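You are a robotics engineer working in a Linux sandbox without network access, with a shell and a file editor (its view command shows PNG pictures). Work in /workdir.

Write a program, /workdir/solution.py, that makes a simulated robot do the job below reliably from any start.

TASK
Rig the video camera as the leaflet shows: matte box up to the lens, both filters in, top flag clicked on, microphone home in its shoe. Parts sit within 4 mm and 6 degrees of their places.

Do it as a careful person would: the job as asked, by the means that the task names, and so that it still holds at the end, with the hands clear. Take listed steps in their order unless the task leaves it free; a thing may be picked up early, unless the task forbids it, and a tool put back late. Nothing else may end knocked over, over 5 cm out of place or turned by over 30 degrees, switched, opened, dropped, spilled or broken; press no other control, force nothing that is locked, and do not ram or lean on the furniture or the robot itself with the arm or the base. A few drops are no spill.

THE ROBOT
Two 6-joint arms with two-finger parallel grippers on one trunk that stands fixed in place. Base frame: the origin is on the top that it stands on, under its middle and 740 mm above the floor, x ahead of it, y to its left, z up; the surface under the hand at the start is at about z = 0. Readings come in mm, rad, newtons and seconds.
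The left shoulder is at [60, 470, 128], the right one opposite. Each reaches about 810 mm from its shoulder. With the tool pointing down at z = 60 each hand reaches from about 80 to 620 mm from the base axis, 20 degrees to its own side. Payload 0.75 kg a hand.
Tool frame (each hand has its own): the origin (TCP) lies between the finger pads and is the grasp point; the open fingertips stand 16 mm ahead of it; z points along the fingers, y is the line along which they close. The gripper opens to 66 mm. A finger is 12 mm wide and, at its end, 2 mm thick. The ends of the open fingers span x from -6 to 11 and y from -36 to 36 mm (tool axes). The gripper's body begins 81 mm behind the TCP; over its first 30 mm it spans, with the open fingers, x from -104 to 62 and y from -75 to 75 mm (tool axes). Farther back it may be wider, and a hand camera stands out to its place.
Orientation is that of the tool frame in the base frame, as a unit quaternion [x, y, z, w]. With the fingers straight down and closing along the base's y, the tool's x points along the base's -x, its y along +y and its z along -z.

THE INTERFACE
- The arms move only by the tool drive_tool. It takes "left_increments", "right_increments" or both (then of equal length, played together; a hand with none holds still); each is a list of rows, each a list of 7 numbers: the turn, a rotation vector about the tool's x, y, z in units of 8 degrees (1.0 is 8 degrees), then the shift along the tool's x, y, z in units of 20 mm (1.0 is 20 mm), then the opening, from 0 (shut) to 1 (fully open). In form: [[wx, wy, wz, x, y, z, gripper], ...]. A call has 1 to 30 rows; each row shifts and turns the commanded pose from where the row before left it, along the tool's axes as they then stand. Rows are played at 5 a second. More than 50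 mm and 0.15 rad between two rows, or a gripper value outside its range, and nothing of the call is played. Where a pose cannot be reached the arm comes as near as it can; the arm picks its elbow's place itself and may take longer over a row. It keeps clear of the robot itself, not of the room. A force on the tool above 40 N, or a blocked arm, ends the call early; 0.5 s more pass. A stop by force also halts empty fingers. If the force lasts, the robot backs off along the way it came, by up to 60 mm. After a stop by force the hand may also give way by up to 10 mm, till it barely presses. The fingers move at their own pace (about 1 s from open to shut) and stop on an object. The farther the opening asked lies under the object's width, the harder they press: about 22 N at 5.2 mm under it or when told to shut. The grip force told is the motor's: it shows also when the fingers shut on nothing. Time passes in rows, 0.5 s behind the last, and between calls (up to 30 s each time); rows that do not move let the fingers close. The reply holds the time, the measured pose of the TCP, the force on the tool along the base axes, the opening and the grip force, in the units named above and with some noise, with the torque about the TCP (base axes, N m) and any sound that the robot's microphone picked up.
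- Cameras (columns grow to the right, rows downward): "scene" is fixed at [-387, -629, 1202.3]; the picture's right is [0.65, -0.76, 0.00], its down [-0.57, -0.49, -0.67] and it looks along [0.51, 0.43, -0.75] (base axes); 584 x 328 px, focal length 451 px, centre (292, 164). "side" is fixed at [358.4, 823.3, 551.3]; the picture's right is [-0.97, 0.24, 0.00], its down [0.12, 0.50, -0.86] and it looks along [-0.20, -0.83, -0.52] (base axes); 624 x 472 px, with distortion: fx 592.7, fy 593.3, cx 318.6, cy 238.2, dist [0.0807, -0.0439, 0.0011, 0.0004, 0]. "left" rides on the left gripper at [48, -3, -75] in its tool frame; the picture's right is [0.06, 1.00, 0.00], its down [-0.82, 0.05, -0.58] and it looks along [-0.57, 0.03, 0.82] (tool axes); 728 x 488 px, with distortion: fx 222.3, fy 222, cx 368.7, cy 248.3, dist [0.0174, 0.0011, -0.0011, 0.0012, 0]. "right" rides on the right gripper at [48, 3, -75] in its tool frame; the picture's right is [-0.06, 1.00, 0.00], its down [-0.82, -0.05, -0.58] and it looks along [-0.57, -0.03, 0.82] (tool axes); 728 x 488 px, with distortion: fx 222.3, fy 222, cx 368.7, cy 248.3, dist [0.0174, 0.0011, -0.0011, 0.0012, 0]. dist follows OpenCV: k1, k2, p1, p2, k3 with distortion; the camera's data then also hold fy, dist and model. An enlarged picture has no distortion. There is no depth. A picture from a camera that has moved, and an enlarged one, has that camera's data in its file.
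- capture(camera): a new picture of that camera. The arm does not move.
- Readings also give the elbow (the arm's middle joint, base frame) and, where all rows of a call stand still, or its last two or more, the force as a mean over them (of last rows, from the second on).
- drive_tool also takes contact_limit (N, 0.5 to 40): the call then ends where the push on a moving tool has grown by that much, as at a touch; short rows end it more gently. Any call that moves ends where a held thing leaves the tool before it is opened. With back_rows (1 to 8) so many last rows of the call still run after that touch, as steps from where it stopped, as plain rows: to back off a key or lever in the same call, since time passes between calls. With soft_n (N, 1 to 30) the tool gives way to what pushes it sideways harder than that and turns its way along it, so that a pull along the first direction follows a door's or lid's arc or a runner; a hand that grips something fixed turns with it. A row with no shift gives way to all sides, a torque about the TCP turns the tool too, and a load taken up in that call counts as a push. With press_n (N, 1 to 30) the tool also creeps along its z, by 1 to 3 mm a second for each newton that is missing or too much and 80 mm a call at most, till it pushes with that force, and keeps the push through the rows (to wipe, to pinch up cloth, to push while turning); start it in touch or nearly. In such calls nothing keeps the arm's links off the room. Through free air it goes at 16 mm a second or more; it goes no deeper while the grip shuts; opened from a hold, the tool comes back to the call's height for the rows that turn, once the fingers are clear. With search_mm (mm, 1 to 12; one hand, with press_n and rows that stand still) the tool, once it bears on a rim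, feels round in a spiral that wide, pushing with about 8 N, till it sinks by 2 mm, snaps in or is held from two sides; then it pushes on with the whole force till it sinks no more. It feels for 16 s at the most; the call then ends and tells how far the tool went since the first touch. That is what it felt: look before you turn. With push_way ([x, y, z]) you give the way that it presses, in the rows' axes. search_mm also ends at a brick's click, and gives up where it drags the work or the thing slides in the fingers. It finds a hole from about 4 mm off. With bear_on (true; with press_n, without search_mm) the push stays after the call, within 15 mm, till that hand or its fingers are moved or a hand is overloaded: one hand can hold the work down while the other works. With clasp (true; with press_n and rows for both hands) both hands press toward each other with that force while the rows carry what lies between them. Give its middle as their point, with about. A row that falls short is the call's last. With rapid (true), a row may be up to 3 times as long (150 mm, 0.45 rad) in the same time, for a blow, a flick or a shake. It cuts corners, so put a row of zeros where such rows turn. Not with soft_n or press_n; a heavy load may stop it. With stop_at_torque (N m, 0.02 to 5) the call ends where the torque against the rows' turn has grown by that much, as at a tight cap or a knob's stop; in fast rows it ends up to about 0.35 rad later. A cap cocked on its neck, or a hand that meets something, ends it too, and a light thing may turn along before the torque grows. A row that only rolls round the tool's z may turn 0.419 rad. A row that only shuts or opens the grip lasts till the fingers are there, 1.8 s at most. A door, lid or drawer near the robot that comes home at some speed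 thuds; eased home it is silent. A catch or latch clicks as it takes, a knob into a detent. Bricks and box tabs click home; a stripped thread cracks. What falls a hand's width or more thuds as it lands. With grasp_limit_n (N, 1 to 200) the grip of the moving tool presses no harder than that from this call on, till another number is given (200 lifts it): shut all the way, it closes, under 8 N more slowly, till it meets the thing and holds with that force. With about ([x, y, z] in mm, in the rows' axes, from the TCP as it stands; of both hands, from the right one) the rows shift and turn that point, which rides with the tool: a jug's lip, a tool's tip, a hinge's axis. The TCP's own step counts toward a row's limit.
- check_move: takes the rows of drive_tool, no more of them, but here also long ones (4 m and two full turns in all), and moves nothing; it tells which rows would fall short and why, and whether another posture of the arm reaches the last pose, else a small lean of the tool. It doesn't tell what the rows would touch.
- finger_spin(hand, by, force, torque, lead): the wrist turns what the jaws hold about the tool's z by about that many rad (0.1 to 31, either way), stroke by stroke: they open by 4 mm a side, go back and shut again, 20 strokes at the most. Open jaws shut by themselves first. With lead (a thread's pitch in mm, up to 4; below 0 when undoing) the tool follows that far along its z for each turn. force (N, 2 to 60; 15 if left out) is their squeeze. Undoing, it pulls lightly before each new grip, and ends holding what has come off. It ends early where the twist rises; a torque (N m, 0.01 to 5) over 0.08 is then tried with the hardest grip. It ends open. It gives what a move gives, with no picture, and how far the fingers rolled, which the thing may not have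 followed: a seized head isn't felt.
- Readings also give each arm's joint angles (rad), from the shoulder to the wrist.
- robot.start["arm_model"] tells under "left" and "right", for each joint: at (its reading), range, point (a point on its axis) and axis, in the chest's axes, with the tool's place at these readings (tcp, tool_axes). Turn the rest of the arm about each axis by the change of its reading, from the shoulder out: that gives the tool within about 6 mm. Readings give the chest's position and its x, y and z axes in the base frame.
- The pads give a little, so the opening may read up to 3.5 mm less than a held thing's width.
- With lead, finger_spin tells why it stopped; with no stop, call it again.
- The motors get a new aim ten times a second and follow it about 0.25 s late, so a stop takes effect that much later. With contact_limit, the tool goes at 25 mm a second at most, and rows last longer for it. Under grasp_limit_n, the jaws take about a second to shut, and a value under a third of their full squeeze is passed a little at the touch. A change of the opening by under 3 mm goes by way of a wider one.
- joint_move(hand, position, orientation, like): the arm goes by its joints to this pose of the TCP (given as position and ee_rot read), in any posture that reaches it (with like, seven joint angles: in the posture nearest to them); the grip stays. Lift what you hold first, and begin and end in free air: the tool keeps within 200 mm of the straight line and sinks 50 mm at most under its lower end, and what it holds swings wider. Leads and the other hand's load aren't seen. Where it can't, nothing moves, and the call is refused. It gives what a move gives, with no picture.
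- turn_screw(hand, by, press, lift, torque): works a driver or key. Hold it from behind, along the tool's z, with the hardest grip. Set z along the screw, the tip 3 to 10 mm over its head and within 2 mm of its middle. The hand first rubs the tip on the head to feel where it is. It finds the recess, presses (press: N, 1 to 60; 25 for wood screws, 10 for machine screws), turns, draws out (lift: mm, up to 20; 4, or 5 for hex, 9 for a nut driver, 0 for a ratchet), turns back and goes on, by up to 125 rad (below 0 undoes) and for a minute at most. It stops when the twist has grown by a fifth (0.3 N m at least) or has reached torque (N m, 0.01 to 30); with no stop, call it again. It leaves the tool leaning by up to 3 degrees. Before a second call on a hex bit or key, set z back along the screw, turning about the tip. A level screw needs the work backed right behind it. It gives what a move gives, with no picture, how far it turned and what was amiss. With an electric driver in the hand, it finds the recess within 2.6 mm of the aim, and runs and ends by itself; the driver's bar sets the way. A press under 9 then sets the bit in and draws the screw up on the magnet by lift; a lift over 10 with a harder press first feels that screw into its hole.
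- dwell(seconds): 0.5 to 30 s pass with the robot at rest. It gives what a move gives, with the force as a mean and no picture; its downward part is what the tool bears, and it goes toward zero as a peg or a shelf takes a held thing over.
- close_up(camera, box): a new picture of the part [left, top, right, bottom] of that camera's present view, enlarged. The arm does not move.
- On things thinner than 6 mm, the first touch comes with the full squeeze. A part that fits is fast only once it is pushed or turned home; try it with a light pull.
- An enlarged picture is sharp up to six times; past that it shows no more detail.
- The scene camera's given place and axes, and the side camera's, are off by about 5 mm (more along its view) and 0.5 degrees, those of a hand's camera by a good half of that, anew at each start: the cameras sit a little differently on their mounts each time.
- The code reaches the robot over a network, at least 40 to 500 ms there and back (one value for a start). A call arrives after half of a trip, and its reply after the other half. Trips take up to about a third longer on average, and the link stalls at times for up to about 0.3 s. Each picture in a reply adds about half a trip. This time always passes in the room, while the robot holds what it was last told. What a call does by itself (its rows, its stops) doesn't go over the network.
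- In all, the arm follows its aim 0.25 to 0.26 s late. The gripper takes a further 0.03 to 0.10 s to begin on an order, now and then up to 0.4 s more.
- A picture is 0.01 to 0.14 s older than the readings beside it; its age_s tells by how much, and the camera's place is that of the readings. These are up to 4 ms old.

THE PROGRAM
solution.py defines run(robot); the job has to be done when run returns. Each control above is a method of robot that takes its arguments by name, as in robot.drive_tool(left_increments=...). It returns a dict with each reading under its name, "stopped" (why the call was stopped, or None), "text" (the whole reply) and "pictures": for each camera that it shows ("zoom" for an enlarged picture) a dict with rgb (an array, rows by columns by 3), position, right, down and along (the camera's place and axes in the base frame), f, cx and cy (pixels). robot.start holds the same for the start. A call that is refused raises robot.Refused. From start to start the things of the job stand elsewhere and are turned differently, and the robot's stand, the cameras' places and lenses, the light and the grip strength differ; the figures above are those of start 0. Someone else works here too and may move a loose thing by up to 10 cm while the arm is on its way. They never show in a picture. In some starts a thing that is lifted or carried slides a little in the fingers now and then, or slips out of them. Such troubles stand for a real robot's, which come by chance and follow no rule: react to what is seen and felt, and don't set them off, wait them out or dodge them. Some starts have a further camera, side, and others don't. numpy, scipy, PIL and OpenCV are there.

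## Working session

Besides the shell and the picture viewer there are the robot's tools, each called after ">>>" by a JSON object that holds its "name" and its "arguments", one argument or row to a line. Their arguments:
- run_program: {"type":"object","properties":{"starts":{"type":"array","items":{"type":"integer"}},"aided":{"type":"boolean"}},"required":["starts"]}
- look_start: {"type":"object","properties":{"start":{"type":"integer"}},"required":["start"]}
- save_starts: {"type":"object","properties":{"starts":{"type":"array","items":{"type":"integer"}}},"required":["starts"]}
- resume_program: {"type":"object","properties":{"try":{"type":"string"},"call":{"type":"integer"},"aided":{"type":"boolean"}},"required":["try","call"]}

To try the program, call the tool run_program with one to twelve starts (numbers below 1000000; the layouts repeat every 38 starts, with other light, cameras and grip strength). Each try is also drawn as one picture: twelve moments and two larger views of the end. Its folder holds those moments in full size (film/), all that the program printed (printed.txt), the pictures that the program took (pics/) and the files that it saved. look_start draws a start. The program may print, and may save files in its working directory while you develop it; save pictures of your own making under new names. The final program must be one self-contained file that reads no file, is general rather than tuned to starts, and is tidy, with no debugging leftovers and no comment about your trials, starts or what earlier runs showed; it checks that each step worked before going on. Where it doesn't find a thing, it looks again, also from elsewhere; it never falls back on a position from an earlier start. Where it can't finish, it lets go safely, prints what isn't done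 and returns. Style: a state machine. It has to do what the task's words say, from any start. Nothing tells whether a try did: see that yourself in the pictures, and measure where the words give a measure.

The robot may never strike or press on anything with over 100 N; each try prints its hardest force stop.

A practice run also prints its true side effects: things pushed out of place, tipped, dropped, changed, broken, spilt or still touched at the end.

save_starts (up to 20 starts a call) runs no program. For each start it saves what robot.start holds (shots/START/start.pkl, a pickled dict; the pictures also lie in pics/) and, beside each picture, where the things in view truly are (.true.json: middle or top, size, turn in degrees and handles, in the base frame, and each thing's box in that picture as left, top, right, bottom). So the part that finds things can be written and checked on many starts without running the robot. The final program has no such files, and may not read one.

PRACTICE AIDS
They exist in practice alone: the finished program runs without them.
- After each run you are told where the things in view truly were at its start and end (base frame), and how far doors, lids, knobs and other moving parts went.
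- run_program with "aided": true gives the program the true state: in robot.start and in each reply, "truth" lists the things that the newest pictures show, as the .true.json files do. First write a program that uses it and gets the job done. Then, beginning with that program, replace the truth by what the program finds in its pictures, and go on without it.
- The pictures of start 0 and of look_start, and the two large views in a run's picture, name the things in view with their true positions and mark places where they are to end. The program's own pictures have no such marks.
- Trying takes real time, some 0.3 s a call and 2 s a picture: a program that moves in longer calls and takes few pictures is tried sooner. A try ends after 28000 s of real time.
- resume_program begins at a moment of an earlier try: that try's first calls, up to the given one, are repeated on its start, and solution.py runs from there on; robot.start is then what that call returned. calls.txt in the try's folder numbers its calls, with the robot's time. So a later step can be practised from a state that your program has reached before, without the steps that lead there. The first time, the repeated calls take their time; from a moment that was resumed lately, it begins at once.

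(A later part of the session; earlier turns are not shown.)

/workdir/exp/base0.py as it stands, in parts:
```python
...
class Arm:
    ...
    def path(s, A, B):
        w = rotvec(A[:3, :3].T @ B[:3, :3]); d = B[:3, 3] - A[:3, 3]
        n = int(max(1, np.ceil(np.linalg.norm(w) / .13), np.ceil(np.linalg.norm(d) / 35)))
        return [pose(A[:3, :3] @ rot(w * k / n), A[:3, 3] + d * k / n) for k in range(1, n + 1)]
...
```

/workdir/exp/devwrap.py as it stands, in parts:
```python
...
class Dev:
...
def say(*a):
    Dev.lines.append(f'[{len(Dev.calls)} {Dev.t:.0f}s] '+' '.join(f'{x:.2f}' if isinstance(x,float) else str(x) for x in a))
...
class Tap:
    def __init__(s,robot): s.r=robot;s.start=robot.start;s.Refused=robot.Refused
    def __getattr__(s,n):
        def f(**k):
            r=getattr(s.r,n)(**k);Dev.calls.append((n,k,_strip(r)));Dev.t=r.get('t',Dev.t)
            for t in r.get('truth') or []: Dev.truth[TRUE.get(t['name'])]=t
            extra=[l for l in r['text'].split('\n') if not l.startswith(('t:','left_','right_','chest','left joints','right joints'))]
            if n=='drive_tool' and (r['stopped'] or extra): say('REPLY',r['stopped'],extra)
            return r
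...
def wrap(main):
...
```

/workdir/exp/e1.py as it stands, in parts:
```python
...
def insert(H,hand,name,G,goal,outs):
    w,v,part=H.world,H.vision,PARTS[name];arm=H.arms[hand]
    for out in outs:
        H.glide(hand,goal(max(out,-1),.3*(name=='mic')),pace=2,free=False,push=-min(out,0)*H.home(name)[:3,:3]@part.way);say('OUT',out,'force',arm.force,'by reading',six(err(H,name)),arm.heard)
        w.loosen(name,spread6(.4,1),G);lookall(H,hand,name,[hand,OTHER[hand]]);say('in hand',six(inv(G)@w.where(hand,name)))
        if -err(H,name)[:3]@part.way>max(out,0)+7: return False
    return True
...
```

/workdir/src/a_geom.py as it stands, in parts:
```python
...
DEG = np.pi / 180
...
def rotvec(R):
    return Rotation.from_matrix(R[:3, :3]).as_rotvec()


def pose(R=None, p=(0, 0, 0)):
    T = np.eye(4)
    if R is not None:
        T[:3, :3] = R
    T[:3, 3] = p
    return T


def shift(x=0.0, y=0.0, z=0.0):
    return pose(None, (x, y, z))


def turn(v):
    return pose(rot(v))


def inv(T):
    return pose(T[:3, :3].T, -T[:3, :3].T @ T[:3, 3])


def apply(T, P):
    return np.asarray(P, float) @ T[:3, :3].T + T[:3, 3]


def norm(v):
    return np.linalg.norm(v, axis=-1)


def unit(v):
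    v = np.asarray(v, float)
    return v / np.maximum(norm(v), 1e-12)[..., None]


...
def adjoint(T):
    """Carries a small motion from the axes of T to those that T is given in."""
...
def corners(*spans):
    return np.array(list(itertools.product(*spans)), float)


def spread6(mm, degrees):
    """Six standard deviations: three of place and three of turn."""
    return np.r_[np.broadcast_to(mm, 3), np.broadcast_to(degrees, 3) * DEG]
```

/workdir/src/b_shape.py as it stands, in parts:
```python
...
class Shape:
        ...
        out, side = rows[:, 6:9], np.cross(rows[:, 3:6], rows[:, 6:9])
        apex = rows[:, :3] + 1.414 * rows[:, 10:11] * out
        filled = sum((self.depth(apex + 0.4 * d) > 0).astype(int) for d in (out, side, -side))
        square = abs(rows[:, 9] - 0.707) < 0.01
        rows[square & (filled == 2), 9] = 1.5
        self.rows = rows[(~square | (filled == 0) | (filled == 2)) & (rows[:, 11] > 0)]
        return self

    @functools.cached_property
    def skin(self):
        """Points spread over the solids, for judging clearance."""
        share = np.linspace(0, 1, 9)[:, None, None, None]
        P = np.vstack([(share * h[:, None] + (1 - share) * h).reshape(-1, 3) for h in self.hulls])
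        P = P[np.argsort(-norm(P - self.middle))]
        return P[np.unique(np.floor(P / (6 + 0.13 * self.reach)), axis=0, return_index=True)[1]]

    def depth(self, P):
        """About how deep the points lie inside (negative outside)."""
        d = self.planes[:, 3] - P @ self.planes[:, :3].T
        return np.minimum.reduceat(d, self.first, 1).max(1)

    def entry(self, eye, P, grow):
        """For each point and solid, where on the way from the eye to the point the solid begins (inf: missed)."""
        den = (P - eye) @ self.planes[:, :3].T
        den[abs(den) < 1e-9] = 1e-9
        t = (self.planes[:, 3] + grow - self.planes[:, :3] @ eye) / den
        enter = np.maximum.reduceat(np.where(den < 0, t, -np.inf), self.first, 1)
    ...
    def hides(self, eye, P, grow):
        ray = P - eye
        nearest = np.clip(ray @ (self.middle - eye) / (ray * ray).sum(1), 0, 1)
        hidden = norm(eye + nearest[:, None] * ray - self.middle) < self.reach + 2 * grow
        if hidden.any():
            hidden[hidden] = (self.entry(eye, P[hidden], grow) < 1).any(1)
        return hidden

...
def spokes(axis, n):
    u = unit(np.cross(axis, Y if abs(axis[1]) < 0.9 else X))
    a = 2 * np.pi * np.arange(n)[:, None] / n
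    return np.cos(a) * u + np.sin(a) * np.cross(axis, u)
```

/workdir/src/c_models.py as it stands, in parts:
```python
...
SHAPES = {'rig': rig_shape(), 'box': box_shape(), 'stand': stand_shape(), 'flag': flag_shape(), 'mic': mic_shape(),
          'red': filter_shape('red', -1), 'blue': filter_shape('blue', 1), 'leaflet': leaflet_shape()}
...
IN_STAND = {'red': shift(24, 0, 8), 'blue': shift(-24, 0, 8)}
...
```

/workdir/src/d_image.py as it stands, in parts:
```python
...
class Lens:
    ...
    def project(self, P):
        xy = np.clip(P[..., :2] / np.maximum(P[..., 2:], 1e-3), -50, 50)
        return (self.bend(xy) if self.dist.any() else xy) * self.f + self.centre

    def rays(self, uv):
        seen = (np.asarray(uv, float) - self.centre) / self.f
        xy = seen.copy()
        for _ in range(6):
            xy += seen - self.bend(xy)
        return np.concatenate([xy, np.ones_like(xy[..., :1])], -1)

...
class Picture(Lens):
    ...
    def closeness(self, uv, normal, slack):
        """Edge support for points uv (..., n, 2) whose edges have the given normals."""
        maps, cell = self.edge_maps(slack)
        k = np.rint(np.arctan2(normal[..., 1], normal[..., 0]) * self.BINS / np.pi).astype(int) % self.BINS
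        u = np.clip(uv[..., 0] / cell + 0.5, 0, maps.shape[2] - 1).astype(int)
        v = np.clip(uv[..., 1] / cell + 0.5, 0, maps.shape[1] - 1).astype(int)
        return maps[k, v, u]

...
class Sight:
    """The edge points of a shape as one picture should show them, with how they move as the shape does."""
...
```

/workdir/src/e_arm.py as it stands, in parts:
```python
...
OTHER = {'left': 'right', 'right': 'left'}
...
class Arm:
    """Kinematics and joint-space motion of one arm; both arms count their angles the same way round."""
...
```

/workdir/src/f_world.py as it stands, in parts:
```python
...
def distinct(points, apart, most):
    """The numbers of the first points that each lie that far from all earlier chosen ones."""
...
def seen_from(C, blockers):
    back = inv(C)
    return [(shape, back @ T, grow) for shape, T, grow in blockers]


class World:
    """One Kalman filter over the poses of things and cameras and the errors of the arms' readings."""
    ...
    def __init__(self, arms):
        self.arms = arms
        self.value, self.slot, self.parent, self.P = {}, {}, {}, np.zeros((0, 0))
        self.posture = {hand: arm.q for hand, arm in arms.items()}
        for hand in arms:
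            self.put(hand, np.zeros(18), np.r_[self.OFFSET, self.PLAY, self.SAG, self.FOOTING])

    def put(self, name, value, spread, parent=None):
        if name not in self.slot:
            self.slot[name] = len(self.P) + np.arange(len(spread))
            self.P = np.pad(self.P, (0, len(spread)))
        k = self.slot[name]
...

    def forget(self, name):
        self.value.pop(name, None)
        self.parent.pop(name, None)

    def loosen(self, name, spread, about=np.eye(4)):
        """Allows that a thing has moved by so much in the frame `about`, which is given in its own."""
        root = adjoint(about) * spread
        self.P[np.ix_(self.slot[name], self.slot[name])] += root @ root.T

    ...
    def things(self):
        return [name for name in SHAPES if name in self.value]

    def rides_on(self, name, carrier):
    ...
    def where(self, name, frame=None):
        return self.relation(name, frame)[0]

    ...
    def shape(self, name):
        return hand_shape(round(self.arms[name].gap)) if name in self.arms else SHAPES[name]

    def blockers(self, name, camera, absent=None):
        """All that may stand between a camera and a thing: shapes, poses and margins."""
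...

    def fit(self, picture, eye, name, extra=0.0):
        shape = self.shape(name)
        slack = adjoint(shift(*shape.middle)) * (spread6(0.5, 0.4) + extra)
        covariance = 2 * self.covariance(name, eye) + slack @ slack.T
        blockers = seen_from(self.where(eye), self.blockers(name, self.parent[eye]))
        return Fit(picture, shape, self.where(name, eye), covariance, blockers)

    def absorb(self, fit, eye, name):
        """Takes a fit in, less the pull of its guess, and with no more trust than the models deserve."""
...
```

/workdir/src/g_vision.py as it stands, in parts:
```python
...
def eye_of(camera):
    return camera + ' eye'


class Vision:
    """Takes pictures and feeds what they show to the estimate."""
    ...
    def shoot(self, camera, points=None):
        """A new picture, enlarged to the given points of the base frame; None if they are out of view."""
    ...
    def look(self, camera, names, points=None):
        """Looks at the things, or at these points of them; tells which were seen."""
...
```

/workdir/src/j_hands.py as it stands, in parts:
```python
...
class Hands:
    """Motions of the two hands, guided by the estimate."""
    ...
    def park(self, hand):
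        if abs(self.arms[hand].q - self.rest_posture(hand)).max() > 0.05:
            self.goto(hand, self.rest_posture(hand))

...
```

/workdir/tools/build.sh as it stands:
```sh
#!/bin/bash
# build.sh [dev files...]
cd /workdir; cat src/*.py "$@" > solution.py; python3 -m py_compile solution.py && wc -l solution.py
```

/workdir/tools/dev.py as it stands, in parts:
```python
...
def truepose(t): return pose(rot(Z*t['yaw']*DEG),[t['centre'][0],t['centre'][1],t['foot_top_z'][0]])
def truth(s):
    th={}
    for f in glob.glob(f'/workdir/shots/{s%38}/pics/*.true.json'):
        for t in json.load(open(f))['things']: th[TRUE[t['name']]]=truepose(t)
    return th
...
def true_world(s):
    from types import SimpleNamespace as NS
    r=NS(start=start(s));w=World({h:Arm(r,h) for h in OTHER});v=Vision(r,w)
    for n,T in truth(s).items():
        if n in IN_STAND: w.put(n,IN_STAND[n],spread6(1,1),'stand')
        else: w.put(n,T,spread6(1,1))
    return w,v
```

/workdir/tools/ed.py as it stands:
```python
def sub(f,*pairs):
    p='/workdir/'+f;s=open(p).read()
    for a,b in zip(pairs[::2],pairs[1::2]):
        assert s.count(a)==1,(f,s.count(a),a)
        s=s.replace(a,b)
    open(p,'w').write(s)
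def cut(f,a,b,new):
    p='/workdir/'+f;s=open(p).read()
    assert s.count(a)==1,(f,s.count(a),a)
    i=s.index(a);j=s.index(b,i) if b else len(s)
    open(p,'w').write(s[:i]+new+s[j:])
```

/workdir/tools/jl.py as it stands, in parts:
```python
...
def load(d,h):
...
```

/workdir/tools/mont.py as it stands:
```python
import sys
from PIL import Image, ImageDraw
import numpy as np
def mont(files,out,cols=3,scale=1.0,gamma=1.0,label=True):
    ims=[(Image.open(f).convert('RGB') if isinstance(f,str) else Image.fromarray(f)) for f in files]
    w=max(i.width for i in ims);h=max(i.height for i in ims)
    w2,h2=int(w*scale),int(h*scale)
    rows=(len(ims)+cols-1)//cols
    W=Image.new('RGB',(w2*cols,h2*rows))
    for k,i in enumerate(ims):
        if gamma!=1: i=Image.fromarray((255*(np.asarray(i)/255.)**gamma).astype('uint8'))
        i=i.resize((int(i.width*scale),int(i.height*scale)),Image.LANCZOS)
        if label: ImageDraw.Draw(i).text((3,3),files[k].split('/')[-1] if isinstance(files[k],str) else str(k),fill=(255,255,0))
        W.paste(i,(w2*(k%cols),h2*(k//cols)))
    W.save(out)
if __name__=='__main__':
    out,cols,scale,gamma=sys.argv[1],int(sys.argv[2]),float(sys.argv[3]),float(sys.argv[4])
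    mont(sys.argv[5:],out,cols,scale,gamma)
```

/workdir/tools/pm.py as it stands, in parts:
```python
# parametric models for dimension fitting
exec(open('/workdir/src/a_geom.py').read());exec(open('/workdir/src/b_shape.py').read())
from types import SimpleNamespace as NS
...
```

```bash
cd /workdir; cat > tools/paints.py <<'E'
import sys;sys.path.insert(0,'/workdir/tools')
from dev import *
import collections
D=collections.defaultdict(list)
def hue(rgb):
    l=np.log(rgb+12);return np.stack([l.mean(-1),l[...,0]-l[...,1],l[...,2]-l[...,1]],-1)
for s in range(38):
    w,v=true_world(s)
    for c in v.fixed:
        p=v.lens[c];C=w.where(eye_of(c));e=C[:3,3]
        vv,uu=np.mgrid[0:p.height:2,0:p.width:2];uv=np.c_[uu.ravel(),vv.ravel()];R=p.rays(uv)@C[:3,:3].T
        G=e+R*(-e[2]/np.minimum(R[:,2],-.05))[:,None];best=np.ones(len(G));lab=np.array(['table']*len(G),object)
        lab[(G[:,0]<0)|(G[:,0]>500)|(abs(G[:,1])>450)]='far'
        for sh,T,g in w.blockers('x',None):
            n=[k for k in SHAPES if SHAPES[k] is sh]
            m=sh.hides(apply(inv(T),e),apply(inv(T),G),g+8)
            lab[m&(lab=='table')]='far'
            t=sh.entry(apply(inv(T),e),apply(inv(T),G[m]),g if n else g+8);k=t.argmin(1);t=t.min(1);i=np.flatnonzero(m)[t<best[m]];k=k[t<best[m]];best[i]=t[t<best[m]]
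            lab[i]=[n[0]+':'+sh.paints[j] if n else 'robot' for j in k]
        h=hue(p.rgb[uv[:,1],uv[:,0]]);t=np.median(h[lab=='table'],0);D['T'].append(t[None])
        for l in set(lab): D[l].append(h[lab==l]-t)
for l in sorted(D):
    a=np.vstack(D[l]);m=np.array([np.median(x,0) for x in D[l] if len(x)>8 or l=='T'] or [np.zeros(3)])
    print(f'{l:14s}',*[np.percentile(a[:,i],[15,50,85]) for i in range(3)],'| medians',*[np.percentile(m[:,i],[0,100]) for i in range(3)])
E
time python3 tools/paints.py
```

```text
T              [4.64 5.04 5.16] [0.11 0.13 0.21] [-0.3  -0.26 -0.23] | medians [4.25 5.37] [0.06 0.32] [-0.45 -0.18]
blue:blue      [-1.35 -0.96 -0.48] [-0.53 -0.26  0.12] [0.03 0.44 0.66] | medians [-1.38 -0.16] [-0.54  0.24] [-0.    0.67]
blue:glass     [-1.76 -1.23 -0.7 ] [-0.04  0.14  0.3 ] [-0.32 -0.05  0.19] | medians [-1.53 -0.46] [-0.52  0.92] [-0.29  0.66]
box:black      [-2.13 -1.56 -0.77] [-0.09 -0.02  0.03] [-0.    0.09  0.23] | medians [-2.21 -0.08] [-0.15  0.02] [0.   0.37]
box:steel      [-1.42 -1.16 -0.33] [-0.1  -0.05 -0.  ] [0.09 0.19 0.23] | medians [-1.35 -0.2 ] [-0.21 -0.  ] [0.07 0.33]
far            [-0.78 -0.51  0.06] [-0.05  0.04  0.11] [-0.04  0.02  0.1 ] | medians [-0.75  0.41] [-0.11  0.12] [-0.06  0.2 ]
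flag:black     [-1.36 -1.17 -0.2 ] [-0.1  -0.07 -0.  ] [0.03 0.2  0.25] | medians [-1.41  0.67] [-0.28  0.  ] [-0.    0.33]
flag:grey      [-1.39 -0.66 -0.16] [-0.11 -0.05  0.  ] [0.01 0.15 0.24] | medians [-1.54  0.53] [-0.14  0.01] [-0.01  0.25]
leaflet:paper  [-0.75 -0.04  0.18] [-0.07 -0.05  0.01] [0.07 0.14 0.16] | medians [-0.71  0.45] [-0.1   0.02] [0.06 0.17]
mic:black      [-1.77 -1.25 -0.38] [-0.06  0.    0.15] [-0.11  0.04  0.2 ] | medians [-1.81 -0.09] [-0.09  0.53] [-0.4   0.23]
mic:orange     [-1.24 -0.63 -0.2 ] [0.04 0.55 0.63] [-0.94 -0.72 -0.01] | medians [-1.11  0.  ] [0.01 0.6 ] [-0.89  0.01]
red:glass      [-2.03 -1.73 -0.84] [-0.02  0.09  0.48] [-0.1   0.02  0.18] | medians [-2.06 -0.47] [-0.12  0.81] [-0.24  0.5 ]
red:red        [-1.65 -1.18 -0.44] [0.1  0.72 0.98] [-0.12  0.01  0.13] | medians [-1.65 -0.16] [0.04 0.89] [-0.19  0.18]
rig:black      [-1.98 -1.5  -0.89] [-0.09 -0.03  0.03] [0.03 0.13 0.21] | medians [-1.96 -0.14] [-0.12  0.02] [-0.    0.24]
rig:grey       [-1.29 -0.76 -0.29] [-0.12 -0.04  0.02] [0.03 0.12 0.25] | medians [-1.3  -0.12] [-0.14  0.03] [0.05 0.27]
rig:steel      [-1.12 -0.58 -0.16] [-0.09 -0.03  0.01] [0.01 0.13 0.2 ] | medians [-1.03 -0.01] [-0.13  0.01] [0.02 0.26]
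robot          [-1.7  -0.79 -0.03] [-0.08 -0.    0.08] [-0.01  0.07  0.2 ] | medians [-1.3   0.22] [-0.1   0.04] [0.03 0.21]
stand:wood     [-1.27 -0.74 -0.38] [0.09 0.24 0.29] [-0.34 -0.25 -0.01] | medians [-1.34 -0.13] [-0.02  0.28] [-0.33  0.13]
table          [-0.14  0.    0.09] [-0.01  0.    0.01] [-0.02  0.    0.02] | medians [-0.  0.] [0. 0.] [0. 0.]
real	0m33.155s
user	0m31.781s
sys	0m0.816s
```

```bash
cd /workdir; cat > src/g_search.py <<'E'
# ------------------------------------------------------------------ search

class Search:
    """Where a thing that rests on the table may be, going by the colours and edges in one picture."""

    TABLE = np.array([(-80, 680), (-640, 560)])
    CELL = 80

    def __init__(self, world, picture, eye, name):
        self.world, self.picture, self.eye, self.name = world, picture, eye, name
        self.shape, self.camera = SHAPES[name], world.where(eye)
        self.blockers = seen_from(self.camera, world.blockers(name, world.parent[eye]))
        rays = unit(picture.rays(np.indices(picture.rgb[::4, ::4].shape[:2]).reshape(2, -1).T[:, ::-1] * 4 + 1.5))
        ground = rays * np.minimum(self.camera[2, 3] / np.maximum(-rays @ self.camera[2, :3], 1e-6), 4000)[:, None]
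        known = np.any([shape.hides(inv(B)[:3, 3], apply(inv(B), ground), grow + 3) for shape, B, grow in self.blockers], 0)
        bare = ~known & (abs(apply(self.camera, ground) - [280, 0, 0]) < [300, 520, 1]).all(1)
        self.table = np.median(picture.rgb[::4, ::4].reshape(-1, 3)[bare if bare.any() else ~bare], 0) + 1
        self.known = cv2.resize(np.uint8(known).reshape(picture.rgb[::4, ::4].shape[:2]), picture.rgb.shape[1::-1]) > 0
        self.known[[0, -1]] = self.known[:, [0, -1]] = True
        self.stains = self.paint_maps()

    def paint_maps(self):
        """For each paint, how much each pixel looks like it, with the table's colour taken out."""
        rgb = cv2.GaussianBlur(self.picture.rgb, (0, 0), 0.8) / self.table
        light = rgb.mean(2)
        r, g, b = np.moveaxis(rgb, 2, 0) / (light + 0.1)
        plain = np.maximum((b - r - 0.05) / 0.12, (0.42 - light) / 0.15)
        maps = {'plain': np.minimum(plain, (0.8 - abs(r - b)) / 0.3), 'paper': np.minimum(b - r - 0.04, light - 0.3) / 0.1,
                'red': np.minimum(r - g - 0.3, 0.5 * (r - g) + b - g) / 0.25, 'blue': (b - r - 0.45) / 0.25,
                'orange': np.minimum(r - g - 0.25, g - b - 0.2) / 0.2}
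        return {paint: np.where(self.known, 0.35, np.clip(value, 0, 1)) for paint, value in maps.items()}

    def pixels(self, uv):
        u, v = (np.clip(uv[..., k] + 0.5, 0, self.known.shape[1 - k] - 1).astype(int) for k in (0, 1))
        return v, u

    def stain(self, T, shifts=np.zeros((1, 3))):
        """How well the colours agree with the thing at T in the camera's frame, for each shift of it."""
        return np.mean([self.stains[paint][self.pixels(self.picture.project(apply(T, P) + shifts[:, None]))].mean(1)
                        for paint, P in self.shape.flesh.items()], 0)

    def sweep(self, rests, area=TABLE, yaws=24, most=6):
        """The likeliest poses, in the base frame, for the thing to have in the area, lying in one of these ways."""
        back, found = inv(self.camera), []
        cells = corners(*[np.arange(low + self.CELL / 2, high, self.CELL) for low, high in area], [0])
        for cell, rest in itertools.product(cells, rests):
            rest = shift(*-apply(rest, self.shape.middle)[:2]) @ rest
            depth = apply(back @ shift(*cell) @ rest, self.shape.middle)[2]
            scale = self.picture.f[0] / max(depth, 80)
            slack = min((1.5, 3, 6, 12), key=lambda s: abs(np.log(s / scale / (2 + 0.045 * self.shape.reach))))
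            n = int(np.ceil(self.CELL * scale / slack / 1.2))
            shifts = corners(*[((np.arange(n) + 0.5) / n - 0.5) * self.CELL] * 2, [0]) @ back[:3, :3].T
            poses = [back @ shift(*cell) @ turn(2 * np.pi * k / yaws * Z) @ rest for k in range(yaws)]
            if depth < 40 or max(self.stain(T, shifts[::3]).max() for T in poses[::5]) < 0.42:
                continue
            for T in poses:
                stain = self.stain(T, shifts)
                sight = Sight(self.picture, self.shape, shift(*shifts[stain.argmax()]) @ T, most=120, spacing=1) if stain.max() > 0.45 else ()
                if len(sight) > 12:
                    near = shifts[stain > 0.45]
                    uv = self.picture.project(apply(T, sight.points) + near[:, None])
                    edges = np.where(self.known[self.pixels(uv)], 0.15, self.picture.closeness(uv, sight.normal, slack))
                    score = edges @ sight.weight / sight.weight.sum() * np.sqrt(sight.share) + 0.5 * stain[stain > 0.45]
                    found.append((score.max(), self.camera @ shift(*near[score.argmax()]) @ T))
        found.sort(key=lambda entry: -entry[0])
        marks = np.array([apply(T, [self.shape.low, self.shape.high]).ravel() for _, T in found])
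        return [found[k] for k in distinct(marks, 0.6 * self.shape.reach, most)]


E
PYTHONPATH=tools python3 - <<'E'
from ed import *
sub('src/b_shape.py','''    def depth(self, P):''','''    @functools.cached_property
    def flesh(self):
        """For each kind of paint, points spread inside the solids that bear it."""
        random, found = np.random.default_rng(0), {}
        for hull, paint in zip(self.hulls, self.paints):
            count = int(np.prod(np.sort(np.ptp(hull, axis=0))[1:]) / 10)
            inside = random.dirichlet(np.full(len(hull), 2.5 / len(hull)), count) @ hull
            found.setdefault('plain' if paint in ('black', 'grey', 'steel') else paint, []).extend(inside)
        return {paint: random.permutation(P)[:32] for paint, P in found.items() if paint not in ('glass', 'wood')}

    def depth(self, P):''')
E
cat > tools/find1.py <<'E'
import sys;sys.path.insert(0,'/workdir/tools')
from dev import *
for s in map(int,sys.argv[2:]):
  for c in sys.argv[1].split(','):
    w,v=true_world(s);th={n:w.where(n) for n in w.things()};o=[]
    if c not in v.lens: continue
    for n in th: w.forget(n)
    for n in ('leaflet','rig','red','blue','box','flag','mic'):
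        t=time.time();S=Search(w,v.lens[c],eye_of(c),n);F=S.sweep([shift(z=8*(n in IN_STAND))],most=12)
        if n not in th: 
            o.append('%s ? %.2f'%(n[:3],F[0][0] if F else 0))
            if F: w.put(n,F[0][1],spread6(1,1))
            continue
        m=SHAPES[n].middle;share=Sight(v.lens[c],SHAPES[n],inv(S.camera)@th[n],S.blockers,spacing=1).share
        P=np.array([apply(T,m) for _,T in F]);k=distinct(P,50,12)
        hit=[i for i,j in enumerate(k) if norm(P[j]-apply(th[n],m))<(45 if c in v.fixed else 70)]
        o.append(f'{n[:3]} v{share:.1f} '+(f'#{hit[0]} {F[k[hit[0]]][0]:.2f} {norm(rotvec(inv(F[k[hit[0]]][1])@th[n]))/DEG:3.0f}' if hit else f'-- {F[0][0] if F else 0:.2f}    ')+f' {time.time()-t:.0f}s')
        w.put(n,F[k[hit[0]]][1] if hit else th[n],spread6(1,1))
    print(f'{s:2d}',c[:2],'|'.join(o),flush=True)
E
time python3 tools/find1.py scene 0 1 2 3 4 5 6 7
```

```text
 0 sc lea v1.0 #0 1.01   0 1s|rig v1.0 #0 0.83   0 2s|red v1.0 -- 0.67     0s|blu v0.5 #0 0.33 107 0s|box v1.0 #0 0.86   5 1s|fla v0.2 -- 0.68     1s|mic v0.1 #2 0.54   2 1s
 1 sc lea ? 0.97|rig v0.9 #0 0.86   0 2s|red v0.6 #0 0.68   2 0s|blu v0.2 #0 0.54   2 0s|box v1.0 #0 0.83   5 2s|fla v0.4 -- 0.76     1s|mic v1.0 #0 1.03   6 1s
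 2 sc lea v0.8 #0 0.96   1 1s|rig v1.0 #0 0.79   0 2s|red v1.0 #0 0.69   2 0s|blu v1.0 -- 0.00     0s|box v1.0 #0 0.94   0 2s|fla v1.0 #0 0.85   8 1s|mic v1.0 #0 0.95   4 1s
 3 sc lea v0.7 #0 0.86   5 2s|rig v0.8 #0 0.75   0 2s|red v0.4 #0 0.53   5 0s|blu v0.6 #0 0.71   5 0s|box v1.0 #0 0.93   2 2s|fla v0.5 -- 0.75     1s|mic v1.0 #0 1.05   6 1s
 4 sc lea v0.7 #0 0.84   0 1s|rig v1.0 #0 0.79   0 1s|red v0.6 #0 0.61   2 0s|blu v0.4 -- 0.00     0s|box v1.0 #0 0.72  10 1s|fla v0.0 -- 0.65     1s|mic v1.0 #0 0.98   3 1s
 5 sc lea ? 0.76|rig v0.1 -- 0.65     2s|red v1.0 #0 0.77   3 0s|blu v1.0 #0 0.60   3 0s|box v1.0 #0 0.85   5 3s|fla v1.0 #0 0.80   6 1s|mic v0.6 #0 0.68   0 1s
 6 sc lea v1.0 #0 0.98   1 1s|rig v1.0 #0 0.73   0 2s|red v1.0 #0 0.74   1 0s|blu v0.3 #0 0.50  16 0s|box v1.0 #0 0.82   9 1s|fla v0.7 #0 0.82   5 1s|mic v0.8 #0 0.64  19 1s
 7 sc lea ? 0.93|rig v1.0 #0 0.88   0 1s|red v1.0 #0 0.77   3 0s|blu v0.7 #0 0.47  12 0s|box v1.0 #0 0.85   4 1s|fla v0.2 -- 0.72     1s|mic v1.0 #0 1.04   7 1s
real	0m59.576s
user	0m58.267s
sys	0m0.259s
```

```bash
cd /workdir; PYTHONPATH=tools python3 - <<'E'
from ed import *
sub('src/f_world.py','''    def forget(self, name):
        self.value.pop(name, None)
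        self.parent.pop(name, None)

''','',
'''        return [name for name in SHAPES if name in self.value]
''','''        """The things whose places are known."""
        return [name for name in SHAPES if self.root(name) not in self.lost]

    def root(self, name):
        return self.root(self.parent[name]) if self.parent[name] else name
''',
'''            self.put(hand, np.zeros(18), np.r_[self.OFFSET, self.PLAY, self.SAG, self.FOOTING])
''','''            self.put(hand, np.zeros(18), np.r_[self.OFFSET, self.PLAY, self.SAG, self.FOOTING])
        for name in SHAPES:
            self.put(name, IN_STAND.get(name, np.eye(4)), spread6((0.7, 0.7, 0.3), (0.2, 1.5, 0.7)),
                     'stand' if name in IN_STAND else None)
        self.lost = set(SHAPES) - set(IN_STAND)
''',
'''    def fit(self, picture, eye, name, extra=0.0):
        shape = self.shape(name)
        slack = adjoint(shift(*shape.middle)) * (spread6(0.5, 0.4) + extra)
        covariance = 2 * self.covariance(name, eye) + slack @ slack.T
''','''    def fit(self, picture, eye, name, extra=0.0, within=spread6(1e3, 1e3)):
        """Fits a thing as far from its estimate as the doubt and `extra` allow, but not much beyond `within`."""
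        shape = self.shape(name)
        slack, bound = (adjoint(shift(*shape.middle)) * spread for spread in (spread6(0.5, 0.4) + extra, within))
        covariance = 2 * self.covariance(name, eye) + slack @ slack.T
        covariance = np.linalg.inv(np.linalg.inv(covariance) + np.linalg.inv(bound @ bound.T))
''')
sub('src/g_search.py',"def __init__(self, world, picture, eye, name):","def __init__(self, world, picture, eye, name, table=None):",
"        self.world, self.picture, self.eye, self.name = world, picture, eye, name\n        self.shape, self.camera = SHAPES[name], world.where(eye)\n",
"        self.picture, self.shape, self.camera = picture, SHAPES[name], world.where(eye)\n",
"self.table = np.median(picture.rgb[::4, ::4].reshape(-1, 3)[bare if bare.any() else ~bare], 0) + 1",
"self.table = np.median(picture.rgb[::4, ::4].reshape(-1, 3)[bare | ~bare.any()], 0) + 1 if table is None else table",
"area=TABLE, yaws=24, most=6):","area=TABLE, yaws=24):",
'''        found.sort(key=lambda entry: -entry[0])
        marks = np.array([apply(T, [self.shape.low, self.shape.high]).ravel() for _, T in found])
        return [found[k] for k in distinct(marks, 0.6 * self.shape.reach, most)]
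''','''        return [T for _, T in sorted(found, key=lambda entry: -entry[0])]
''','The likeliest poses, in the base frame, for the thing to have in the area, lying in one of these ways.','Poses in the area, the likeliest first, that the thing may have if it rests in one of these ways.')
E
cat > src/i_find.py <<'E'
class Finder:
    """Finds things whose places are not known."""

    def __init__(self, world, vision):
        self.world, self.vision = world, vision

    def suppose(self, name, T):
        """Puts a thing, with all that it stands in or bears, at T: on the table for sure, but anywhere on it."""
        world, root = self.world, self.world.root(name)
        B = T @ world.where(root, name)
        world.put(root, B, np.zeros(6))
        tilt = 0.05 if B[2, 2] > 0.99 else 3
        world.loosen(root, spread6((80, 80, 0.4), (tilt, tilt, 20)), pose(B[:3, :3].T, SHAPES[root].middle))
        world.lost.discard(root)

    def trial(self, search, camera, name, T):
        self.suppose(name, T)
        fit = self.world.fit(search.picture, eye_of(camera), name, within=spread6(3 + 0.05 * SHAPES[name].reach, 5))
        self.world.lost.add(self.world.root(name))
        return fit

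    def examine(self, camera, name, rests, middle, table):
        """Enlarges a place and takes the thing to be there if one pose of it clearly fits."""
        shape = SHAPES[name]
        picture = self.vision.shoot(camera, middle + (shape.reach + 30) * np.vstack([spokes(axis, 8) for axis in (X, Y, Z)]))
        if picture is None:
            return False
        search = Search(self.world, picture, eye_of(camera), name, table)
        poses = search.sweep(rests, middle[:2, None] + (-40, 40))
        marks = np.array([apply(T, [shape.low, shape.high]).ravel() for T in poses])
        fits = [self.trial(search, camera, name, poses[k]) for k in distinct(marks, 0.6 * shape.reach, 5)]
        if not fits:
            return False
        best = max(fits, key=lambda fit: fit.merit + 0.2 * search.stain(fit.T)[0])
        share = Sight(picture, shape, best.T, search.blockers).share
        say('EXAM', camera, name, middle, 'q %.2f st %.2f sh %.2f s %.0f' % (best.quality, search.stain(best.T)[0], share, best.surprise), judge(name, search.camera @ best.T), '|', *['%.2f:%s' % (f.quality, judge(name, search.camera @ f.T)) for f in fits])  # DEV
        if best.quality < 0.55 or search.stain(best.T)[0] < 0.55 or share < 0.6:
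            return False
        self.suppose(name, search.camera @ best.guess)
        self.world.absorb(best, eye_of(camera), name)
        return True

    def spot(self, camera, names):
        """Looks for those of the things that are lost, with one camera as it stands."""
        world, picture = self.world, None
        for name in names:
            if name in world.things():
                continue
            picture = picture or self.vision.shoot(camera)
            rests = [world.where(name, world.root(name))]
            search = Search(world, picture, eye_of(camera), name)
            middles = np.array([apply(T, SHAPES[name].middle) for T in search.sweep(rests)])
            any(self.examine(camera, name, rests, middles[k], search.table) for k in distinct(middles, 60, 2))


E
cat >> exp/devwrap.py <<'E'
def judge(name,T):
    if name not in Dev.truth: return '?'
    A=truepose(Dev.truth[name]);m=SHAPES[name].middle
    return '%.0f/%.0f'%(norm(apply(A,m)-apply(T,m)),norm(rotvec(inv(A)@T))/DEG)
E
sed -i 's/    def __init__(s,robot): s.r=robot;s.start=robot.start;s.Refused=robot.Refused/    def __init__(s,robot): s.r=robot;s.start=robot.start;s.Refused=robot.Refused;Dev.truth.update({TRUE.get(t["name"]):t for t in robot.start.get("truth") or []})/' exp/devwrap.py
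cat > exp/f1.py <<'E'
def main(robot):
    arms={h:Arm(robot,h) for h in OTHER};w=World(arms);v=Vision(robot,w);H=Hands(w,v);F=Finder(w,v)
    N=('leaflet','rig','red','blue','box','mic','flag')
    for h in arms: H.park(h)
    for c in v.fixed+['left','right']:
        F.spot(c,N);print(c,sorted(w.lost),end=';')
    for h in arms:
        v.look(h,['rig'])
    print([(n,judge(n,w.where(n))) for n in w.things()])
run=wrap(main)
E
sed -i "s/        else: w.put(n,T,spread6(1,1))/        else: w.put(n,T,spread6(1,1));w.lost.discard(n)/" tools/dev.py
tools/build.sh exp/devwrap.py exp/f1.py
```

```text
1476 solution.py
```

>>> {"name": "run_program", "arguments": {
  "starts": [0,5,3],
  "aided": true
}}

```text
start 0: the program ran to its end; ended at 28 s after 18 calls; force stops 0; side effects: none; picture: runs/015_start0/film.png
truly, at the start (base frame, mm): matte box middle [185.0, -155.0, 75.0], turned 160.0 degrees; red filter middle [310.0, 344.0, 61.0], turned -118.0 degrees; blue filter middle [333.0, 387.0, 61.0], turned -118.0 degrees; orange microphone middle [342.0, 211.0, 22.0], turned 107.0 degrees; top flag middle [386.0, -307.0, 8.0], turned 42.0 degrees; video camera middle [218.0, 70.0, 88.0], turned -90.0 degrees; filter stand middle [322.0, 366.0, 15.0], turned -118.0 degrees; leaflet middle [498.0, 4.0, 133.0], turned -90.0 degrees
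truly, at the end (base frame, mm): matte box middle [185.0, -155.0, 75.0], turned 160.0 degrees; red filter middle [310.0, 344.0, 61.0], turned -118.0 degrees; blue filter middle [333.0, 387.0, 61.0], turned -118.0 degrees; orange microphone middle [342.0, 211.0, 22.0], turned 107.0 degrees; top flag middle [386.0, -307.0, 8.0], turned 42.0 degrees; filter stand middle [322.0, 366.0, 15.0], turned -118.0 degrees; video camera middle [218.0, 70.0, 88.0], turned -90.0 degrees
scene ['flag', 'mic'];side [];left [];right [];[('rig', '4/0'), ('box', '4/1'), ('stand', '6/0'), ('flag', '8/0'), ('mic', '5/0'), ('red', '5/1'), ('blue', '6/0'), ('leaflet', '5/0')]

start 5: the program ran to its end; ended at 28 s after 15 calls; force stops 0; side effects: none; picture: runs/015_start5/film.png
truly, at the start (base frame, mm): matte box middle [179.0, -85.0, 75.0], turned -160.0 degrees; red filter middle [431.0, 345.0, 61.0], turned -63.0 degrees; blue filter middle [410.0, 388.0, 61.0], turned -63.0 degrees; orange microphone middle [137.0, 178.0, 22.0], turned 105.0 degrees; top flag middle [239.0, -266.0, 8.0], turned -174.0 degrees; video camera middle [318.0, 70.0, 88.0], turned -90.0 degrees; filter stand middle [421.0, 367.0, 15.0], turned -63.0 degrees
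truly, at the end (base frame, mm): matte box middle [179.0, -85.0, 75.0], turned -160.0 degrees; red filter middle [431.0, 345.0, 61.0], turned -63.0 degrees; blue filter middle [410.0, 388.0, 61.0], turned -63.0 degrees; orange microphone middle [137.0, 178.0, 22.0], turned 105.0 degrees; top flag middle [239.0, -266.0, 8.0], turned -174.0 degrees; filter stand middle [421.0, 367.0, 15.0], turned -63.0 degrees; video camera middle [318.0, 70.0, 88.0], turned -90.0 degrees
scene [];side [];left [];right [];[('rig', '6/0'), ('box', '7/0'), ('stand', '5/0'), ('flag', '7/0'), ('mic', '7/0'), ('red', '4/0'), ('blue', '5/1'), ('leaflet', '?')]

start 3: the program ran to its end; ended at 34 s after 23 calls; force stops 0; side effects: none; picture: runs/015_start3/film.png
truly, at the start (base frame, mm): matte box middle [43.0, -241.0, 75.0], turned 163.0 degrees; red filter middle [343.0, 112.0, 61.0], turned -110.0 degrees; blue filter middle [359.0, 157.0, 61.0], turned -110.0 degrees; orange microphone middle [226.0, 289.0, 22.0], turned -54.0 degrees; top flag middle [161.0, -286.0, 8.0], turned 8.0 degrees; video camera middle [268.0, -80.0, 88.0], turned -90.0 degrees; filter stand middle [351.0, 134.0, 15.0], turned -110.0 degrees; leaflet middle [492.0, -269.0, 133.0], turned -80.0 degrees
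truly, at the end (base frame, mm): matte box middle [43.0, -241.0, 75.0], turned 163.0 degrees; red filter middle [343.0, 112.0, 61.0], turned -110.0 degrees; blue filter middle [359.0, 157.0, 61.0], turned -110.0 degrees; orange microphone middle [226.0, 289.0, 22.0], turned -54.0 degrees; top flag middle [161.0, -286.0, 8.0], turned 8.0 degrees; leaflet middle [492.0, -269.0, 133.0], turned -80.0 degrees; filter stand middle [351.0, 134.0, 15.0], turned -110.0 degrees; video camera middle [268.0, -80.0, 88.0], turned -90.0 degrees
scene ['flag'];side ['flag'];left ['flag'];right [];[('rig', '1/0'), ('box', '1/0'), ('stand', '1/0'), ('flag', '2/0'), ('mic', '1/0'), ('red', '1/0'), ('blue', '1/0'), ('leaflet', '2/0')]
```

```bash
cd /workdir; grep -h "EXAM\|cpu" runs/015*/log.txt | cut -c1-190
```

```text
[6 7s] EXAM scene leaflet [520.    17.14 132.26] q 0.97 st 0.77 sh 1.00 s 2 18/1 | 0.97:18/1 0.37:34/139 0.32:55/26 0.32:102/60 0.23:56/88
[7 7s] EXAM scene rig [225.   65.   88.5] q 0.68 st 0.86 sh 1.00 s 1 11/0 | 0.68:11/0 0.35:11/177 0.25:42/135 0.20:51/43 0.26:50/166
[8 7s] EXAM scene red [316.92 341.54  61.  ] q 0.91 st 0.71 sh 1.00 s 2 7/1 | 0.91:7/1 0.74:7/179 0.55:38/89 0.52:31/91 0.46:43/102
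[9 7s] EXAM scene box [ 184.   -157.33   75.  ] q 0.81 st 1.00 sh 1.00 s 2 5/1 | 0.81:5/1 0.42:6/179 0.33:30/145 0.32:38/34 0.21:9/61
[10 7s] EXAM scene mic [ 228.24 -590.59   22.  ] q 0.42 st 0.50 sh 0.41 s 14 818/73 | 0.37:804/101 0.32:810/70 0.42:818/73 0.34:811/107 0.27:801/81
[11 7s] EXAM scene mic [-77.14 425.71  22.  ] q 0.36 st 0.50 sh 1.00 s 17 526/161 | 0.25:495/109 0.27:459/112 0.32:490/74 0.36:526/161 0.30:495/31
[12 7s] EXAM scene flag [-77.14 442.86   7.95] q 0.44 st 0.79 sh 0.81 s 18 873/48 | 0.24:918/51 0.42:880/47 0.30:928/34 0.44:873/48 0.26:922/136
[13 7s] EXAM scene flag [-76.92 513.85   7.95] q 0.37 st 0.82 sh 0.80 s 16 940/132 | 0.28:928/35 0.37:940/131 0.37:940/132 0.28:924/126 0.14:923/175
[15 7s] EXAM side mic [345.88 204.71  22.  ] q 0.93 st 0.76 sh 0.96 s 4 5/1 | 0.93:5/1 0.60:37/180 0.29:39/152 0.15:28/79 0.23:35/164
[16 7s] EXAM side flag [ 389.09 -301.82    7.95] q 0.94 st 0.82 sh 0.85 s 12 15/1 | 0.94:15/1 0.41:28/180 0.29:22/42 0.33:19/78 0.32:15/78
[18 7s] cpu 15.24
[6 10s] EXAM scene leaflet [ 470.   -290.    132.26] q 0.96 st 0.67 sh 0.76 s 1 3/1 | 0.96:3/1 0.24:28/26 0.46:17/10 0.28:36/69 0.28:11/64
[7 10s] EXAM scene rig [268.57 -85.71  88.5 ] q 0.79 st 0.87 sh 0.98 s 2 9/1 | 0.79:9/1 0.34:33/175 0.28:20/26 0.23:9/156 0.25:80/45
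[8 10s] EXAM scene red [310.77 126.15  61.  ] q 0.95 st 0.53 sh 0.37 s 4 10/2 | 0.95:10/2 0.58:50/74 0.89:39/179 0.43:13/141 0.36:25/126
[9 10s] EXAM scene blue [353.85 150.77  61.  ] q 0.92 st 0.74 sh 0.81 s 1 9/0 | 0.92:9/0 0.63:11/179 0.53:29/109 0.52:30/73 0.47:41/74
[10 10s] EXAM scene box [  35. -245.   75.] q 0.82 st 0.91 sh 1.00 s 1 6/0 | 0.82:6/0 0.37:6/180 0.32:36/26 0.19:23/44 0.21:8/137
[11 10s] EXAM scene mic [216.67 283.33  22.  ] q 0.88 st 0.93 sh 1.00 s 3 9/0 | 0.88:9/0 0.88:9/0 0.25:4/22 0.28:4/107 0.27:5/80
[12 10s] EXAM scene flag [-76.92 446.15   7.95] q 0.29 st 0.94 sh 0.90 s 25 777/96 | 0.29:777/96 0.23:801/18 0.24:792/171 0.23:796/2 0.21:777/74
[13 10s] EXAM scene flag [-76.67 523.33   7.95] q 0.28 st 0.94 sh 0.83 s 0 853/82 | 0.17:848/10 0.28:853/82 0.31:845/94 0.26:858/171 0.13:854/131
[15 10s] EXAM side flag [ -76.36 -447.27    7.95] q 0.38 st 0.83 sh 0.82 s 13 280/82 | 0.27:325/10 0.25:306/173 0.17:286/120 0.17:316/62 0.38:280/82
[16 10s] EXAM side flag [ 150.   -276.67    7.95] q 0.97 st 0.88 sh 0.35 s 3 4/1 | 0.97:4/1 0.44:17/101 0.96:9/1 0.78:9/2 0.26:18/84
[18 10s] EXAM left flag [225.71   2.86   7.95] q 0.86 st 0.72 sh 0.35 s 7 276/170 | 0.86:276/170 0.35:305/93 0.38:279/173 0.63:279/170 0.23:295/99
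[19 10s] EXAM left flag [ 146.67 -130.67    7.95] q 0.25 st 0.85 sh 0.72 s 6 168/11 | 0.25:168/11 0.13:108/160 0.28:144/170 0.09:127/79 0.10:120/55
[21 10s] EXAM right flag [ 162.5  -272.5     7.95] q 0.91 st 1.00 sh 1.00 s 4 13/2 | 0.91:13/2 0.46:29/179 0.11:9/35 0.15:33/91 0.14:43/158
[23 10s] cpu 19.43
[6 8s] EXAM scene leaflet [ 577.14 -302.86  132.26] q 0.47 st 0.67 sh 0.98 s 4 ? | 0.47:? 0.27:? 0.47:? 0.47:? 0.17:?
[7 8s] EXAM scene leaflet [570.   -70.   132.26] q 0.95 st 0.90 sh 0.90 s 4 ? | 0.95:? 0.51:? 0.40:? 0.32:? 0.62:?
[8 8s] EXAM scene rig [315.   75.   88.5] q 0.77 st 0.70 sh 0.72 s 5 9/0 | 0.77:9/0 0.33:41/178 0.27:17/28 0.23:9/151 0.18:38/120
[9 8s] EXAM scene red [432.5 342.5  61. ] q 0.88 st 0.54 sh 0.38 s 2 6/1 | 0.88:6/1 0.41:24/37 0.46:27/150 0.39:13/29 0.49:5/150
[10 8s] EXAM scene blue [407.5 387.5  61. ] q 0.88 st 0.66 sh 0.70 s 1 7/1 | 0.88:7/1 0.33:39/92 0.49:10/28 0.67:6/179 0.35:33/59
[11 8s] EXAM scene box [168.57 -82.86  75.  ] q 0.71 st 0.87 sh 1.00 s 3 8/1 | 0.71:8/1 0.52:9/180 0.24:36/29 0.20:27/122 0.23:54/91
[12 8s] EXAM scene mic [132.5 177.5  22. ] q 0.96 st 0.69 sh 1.00 s 1 4/0 | 0.96:4/0 0.69:40/179 0.69:40/179 0.25:24/89 0.15:32/124
[13 8s] EXAM scene flag [ 236.92 -267.69    7.95] q 0.90 st 0.88 sh 0.75 s 4 5/0 | 0.90:5/0 0.35:23/180 0.27:22/17 0.21:19/94 0.26:11/102
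[15 8s] cpu 14.64
```

```bash
cd /workdir; grep -B1 "OUT\|PUSH" runs/014_start19/log.txt | sed 's/ err.*->/ ->/' | grep -v "^--" | paste - - | cut -c1-190; grep REPLY runs/014_start19/log.txt | cut -c1-150; python3 - <<'E'
import pickle,re,collections,numpy as np
st,calls,fits=pickle.load(open('/workdir/runs/014_start19/log.pkl','rb'))
T={}
for c in calls:
    for t in c[2].get('truth') or []: T[t['name']]=t
for t in T.values(): print(t['name'],t['centre'],t['foot_top_z'])
D=collections.defaultdict(list)
for f in fits: D[f['eye'][:-4],f['name']].append(f['q'])
for k in sorted(D): print(*k,len(D[k]),np.percentile(D[k],[0,10,50]).round(2),end='; ')
E
```

```text
[83 152s]  -> (32.6 0.1 -0.3 | -0.2 -0.0 -0.2)	[83 152s] OUT 30.71 32.55
[86 157s]  -> (7.2 0.0 -0.4 | -0.1 -0.2 0.0)	[86 157s] OUT 5.71 7.21
[89 160s]  -> (0.4 0.3 -0.4 | -0.1 -0.2 -0.1)	[89 160s] OUT 0 0.37
[92 163s]  -> (0.3 0.5 -0.2 | -0.0 -0.2 -0.0)	[92 163s] PUSH 2 0.33 False
[197 371s]  -> (0.5 0.3 48.1 | -0.2 0.0 0.2) box (4.1 0.5 -0.6 | -0.1 1.0 0.8)	[197 371s] OUT 45.90 48.14
[200 376s]  -> (-0.2 0.6 37.2 | 0.4 1.1 0.0) box (4.4 0.5 -0.6 | -0.0 1.0 0.8)	[200 376s] OUT 20.90 37.21
[203 383s]  -> (1.5 0.3 17.9 | 0.1 -0.5 0.1) box (4.3 0.6 -0.5 | -0.1 1.2 0.8)	[203 383s] OUT 0 17.87
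[206 390s]  -> (2.9 0.1 4.9 | -0.1 -1.6 0.2) box (4.5 0.5 -0.5 | -0.0 1.2 0.9)	[206 390s] PUSH 2 4.89 False
[282 535s]  -> (2.0 -0.4 51.3 | 0.2 -0.4 -0.4) box (7.5 -0.4 -0.7 | -0.2 0.3 -1.0)	[282 535s] OUT 49.35 51.33
[285 541s]  -> (-0.0 0.1 21.8 | -0.1 0.6 -0.1) box (8.4 -0.3 -0.5 | -0.1 -0.2 -1.1)	[285 541s] OUT 24.35 21.85
[288 546s]  -> (3.0 0.7 1.3 | 0.3 -1.3 -1.1) box (7.7 -0.0 -1.0 | 0.2 0.7 -0.8)	[288 546s] OUT 0 1.35
[291 549s]  -> (-4.0 2.9 0.2 | 1.7 3.1 -1.5) box (7.3 -0.0 -1.2 | 0.3 1.3 -0.4)	[291 549s] PUSH 2 0.18 False
[372 700s]  -> (-1.1 -0.9 2.1 | 0.1 0.3 0.1) box (11.6 -0.4 0.3 | -0.8 -1.2 -0.4)	[372 700s] OUT 0 2.14
[375 703s]  -> (-0.2 -0.8 0.4 | 0.6 0.2 0.1) box (10.4 -0.5 0.4 | -1.2 -0.7 -0.5)	[375 703s] PUSH 2 0.44 True
[446 834s]  -> (-0.5 0.4 -0.1 | -0.2 0.4 -0.4)	[446 834s] OUT 0 0.52
[449 837s]  -> (0.3 0.8 0.1 | 0.4 0.4 -0.0)	[449 837s] PUSH 2 -0.27 False
[373 703s] REPLY None ['heard: snap']
matte box [318.0, -127.0, 97.0] [22.0, 172.0]
red filter [318.0, -107.0, 136.0] [83.0, 189.0]
blue filter [318.0, -120.0, 136.0] [83.0, 189.0]
orange microphone [318.0, 33.0, 190.0] [168.0, 212.0]
top flag [317.0, -170.0, 172.0] [164.0, 180.0]
video camera [318.0, -30.0, 88.0] [0.0, 175.0]
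leaflet [564.0, -240.0, 133.0] [0.0, 265.0]
filter stand [507.0, 214.0, 15.0] [0.0, 30.0]
left blue 22 [0.81 0.83 0.85]; left box 71 [0.69 0.72 0.82]; left flag 16 [0.7  0.72 0.78]; left left 1 [0.97 0.97 0.97]; left mic 21 [0.73 0.79 0.86]; left red 27 [0.83 0.86 0.9 ]; left rig 34 [0.74 0.8  0.88]; left stand 7 [0.95 0.97 0.99]; right blue 16 [0.8  0.81 0.83]; right box 63 [0.65 0.66 0.72]; right flag 22 [0.86 0.88 0.91]; right mic 14 [0.75 0.77 0.81]; right red 21 [0.79 0.82 0.88]; right rig 34 [0.62 0.68 0.76]; right right 1 [0.9 0.9 0.9]; scene blue 1 [0.99 0.99 0.99]; scene box 8 [0.6  0.61 0.72]; scene flag 3 [0.79 0.79 0.81]; scene mic 1 [0.95 0.95 0.95]; scene red 1 [1. 1. 1.]; scene rig 5 [0.63 0.64 0.79]; scene stand 2 [0.91 0.91 0.93]; 
```

```bash
cd /workdir; grep "^\[29[01]\|^\[199\|^\[200 " runs/014_start19/log.txt | cut -c1-220; python3 tools/ov.py 014_start19 2 0.8 199 200 290 291
```

```text
[199 376s]   fit left red q0.87 n263 s5 (-2.0 -0.1 -0.1 | -0.1 2.9 0.4) 
[199 376s]   fit left box q0.84 n258 s1 (0.7 0.1 0.1 | 0.1 -0.2 0.2) 
[200 376s]   fit right box q0.70 n487 s1 (-0.1 0.1 -0.2 | 0.1 0.2 -0.2) 
[200 376s]   fit right red q0.79 n297 s3 (0.6 0.0 0.5 | 0.0 -0.8 -0.1) 
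[200 376s]  err (3.5 -0.5 37.5 | 0.4 -1.5 -0.2) box (4.1 0.5 -0.6 | -0.1 1.0 0.8) -> (-0.2 0.6 37.2 | 0.4 1.1 0.0) box (4.4 0.5 -0.6 | -0.0 1.0 0.8)
[200 376s] OUT 20.90 37.21
[290 549s]   fit left blue q0.81 n40 s9 (-2.4 1.0 -2.3 | 1.5 2.5 -1.8) 
[290 549s]   fit left box q0.83 n278 s2 (1.1 -0.2 0.3 | -0.2 -0.1 0.7) 
[291 549s]   fit right box q0.65 n566 s3 (-0.4 -0.2 0.7 | 0.1 0.7 -0.0) 
[291 549s]   fit right blue q0.92 n105 s7 (0.8 -0.5 0.9 | -0.2 1.3 0.5) 
[291 549s]  err (0.2 -2.0 1.1 | -0.1 0.1 -0.2) box (7.7 -0.0 -1.0 | 0.2 0.7 -0.8) -> (-4.0 2.9 0.2 | 1.7 3.1 -1.5) box (7.3 -0.0 -1.2 | 0.3 1.3 -0.4)
[291 549s] PUSH 2 0.18 False
```

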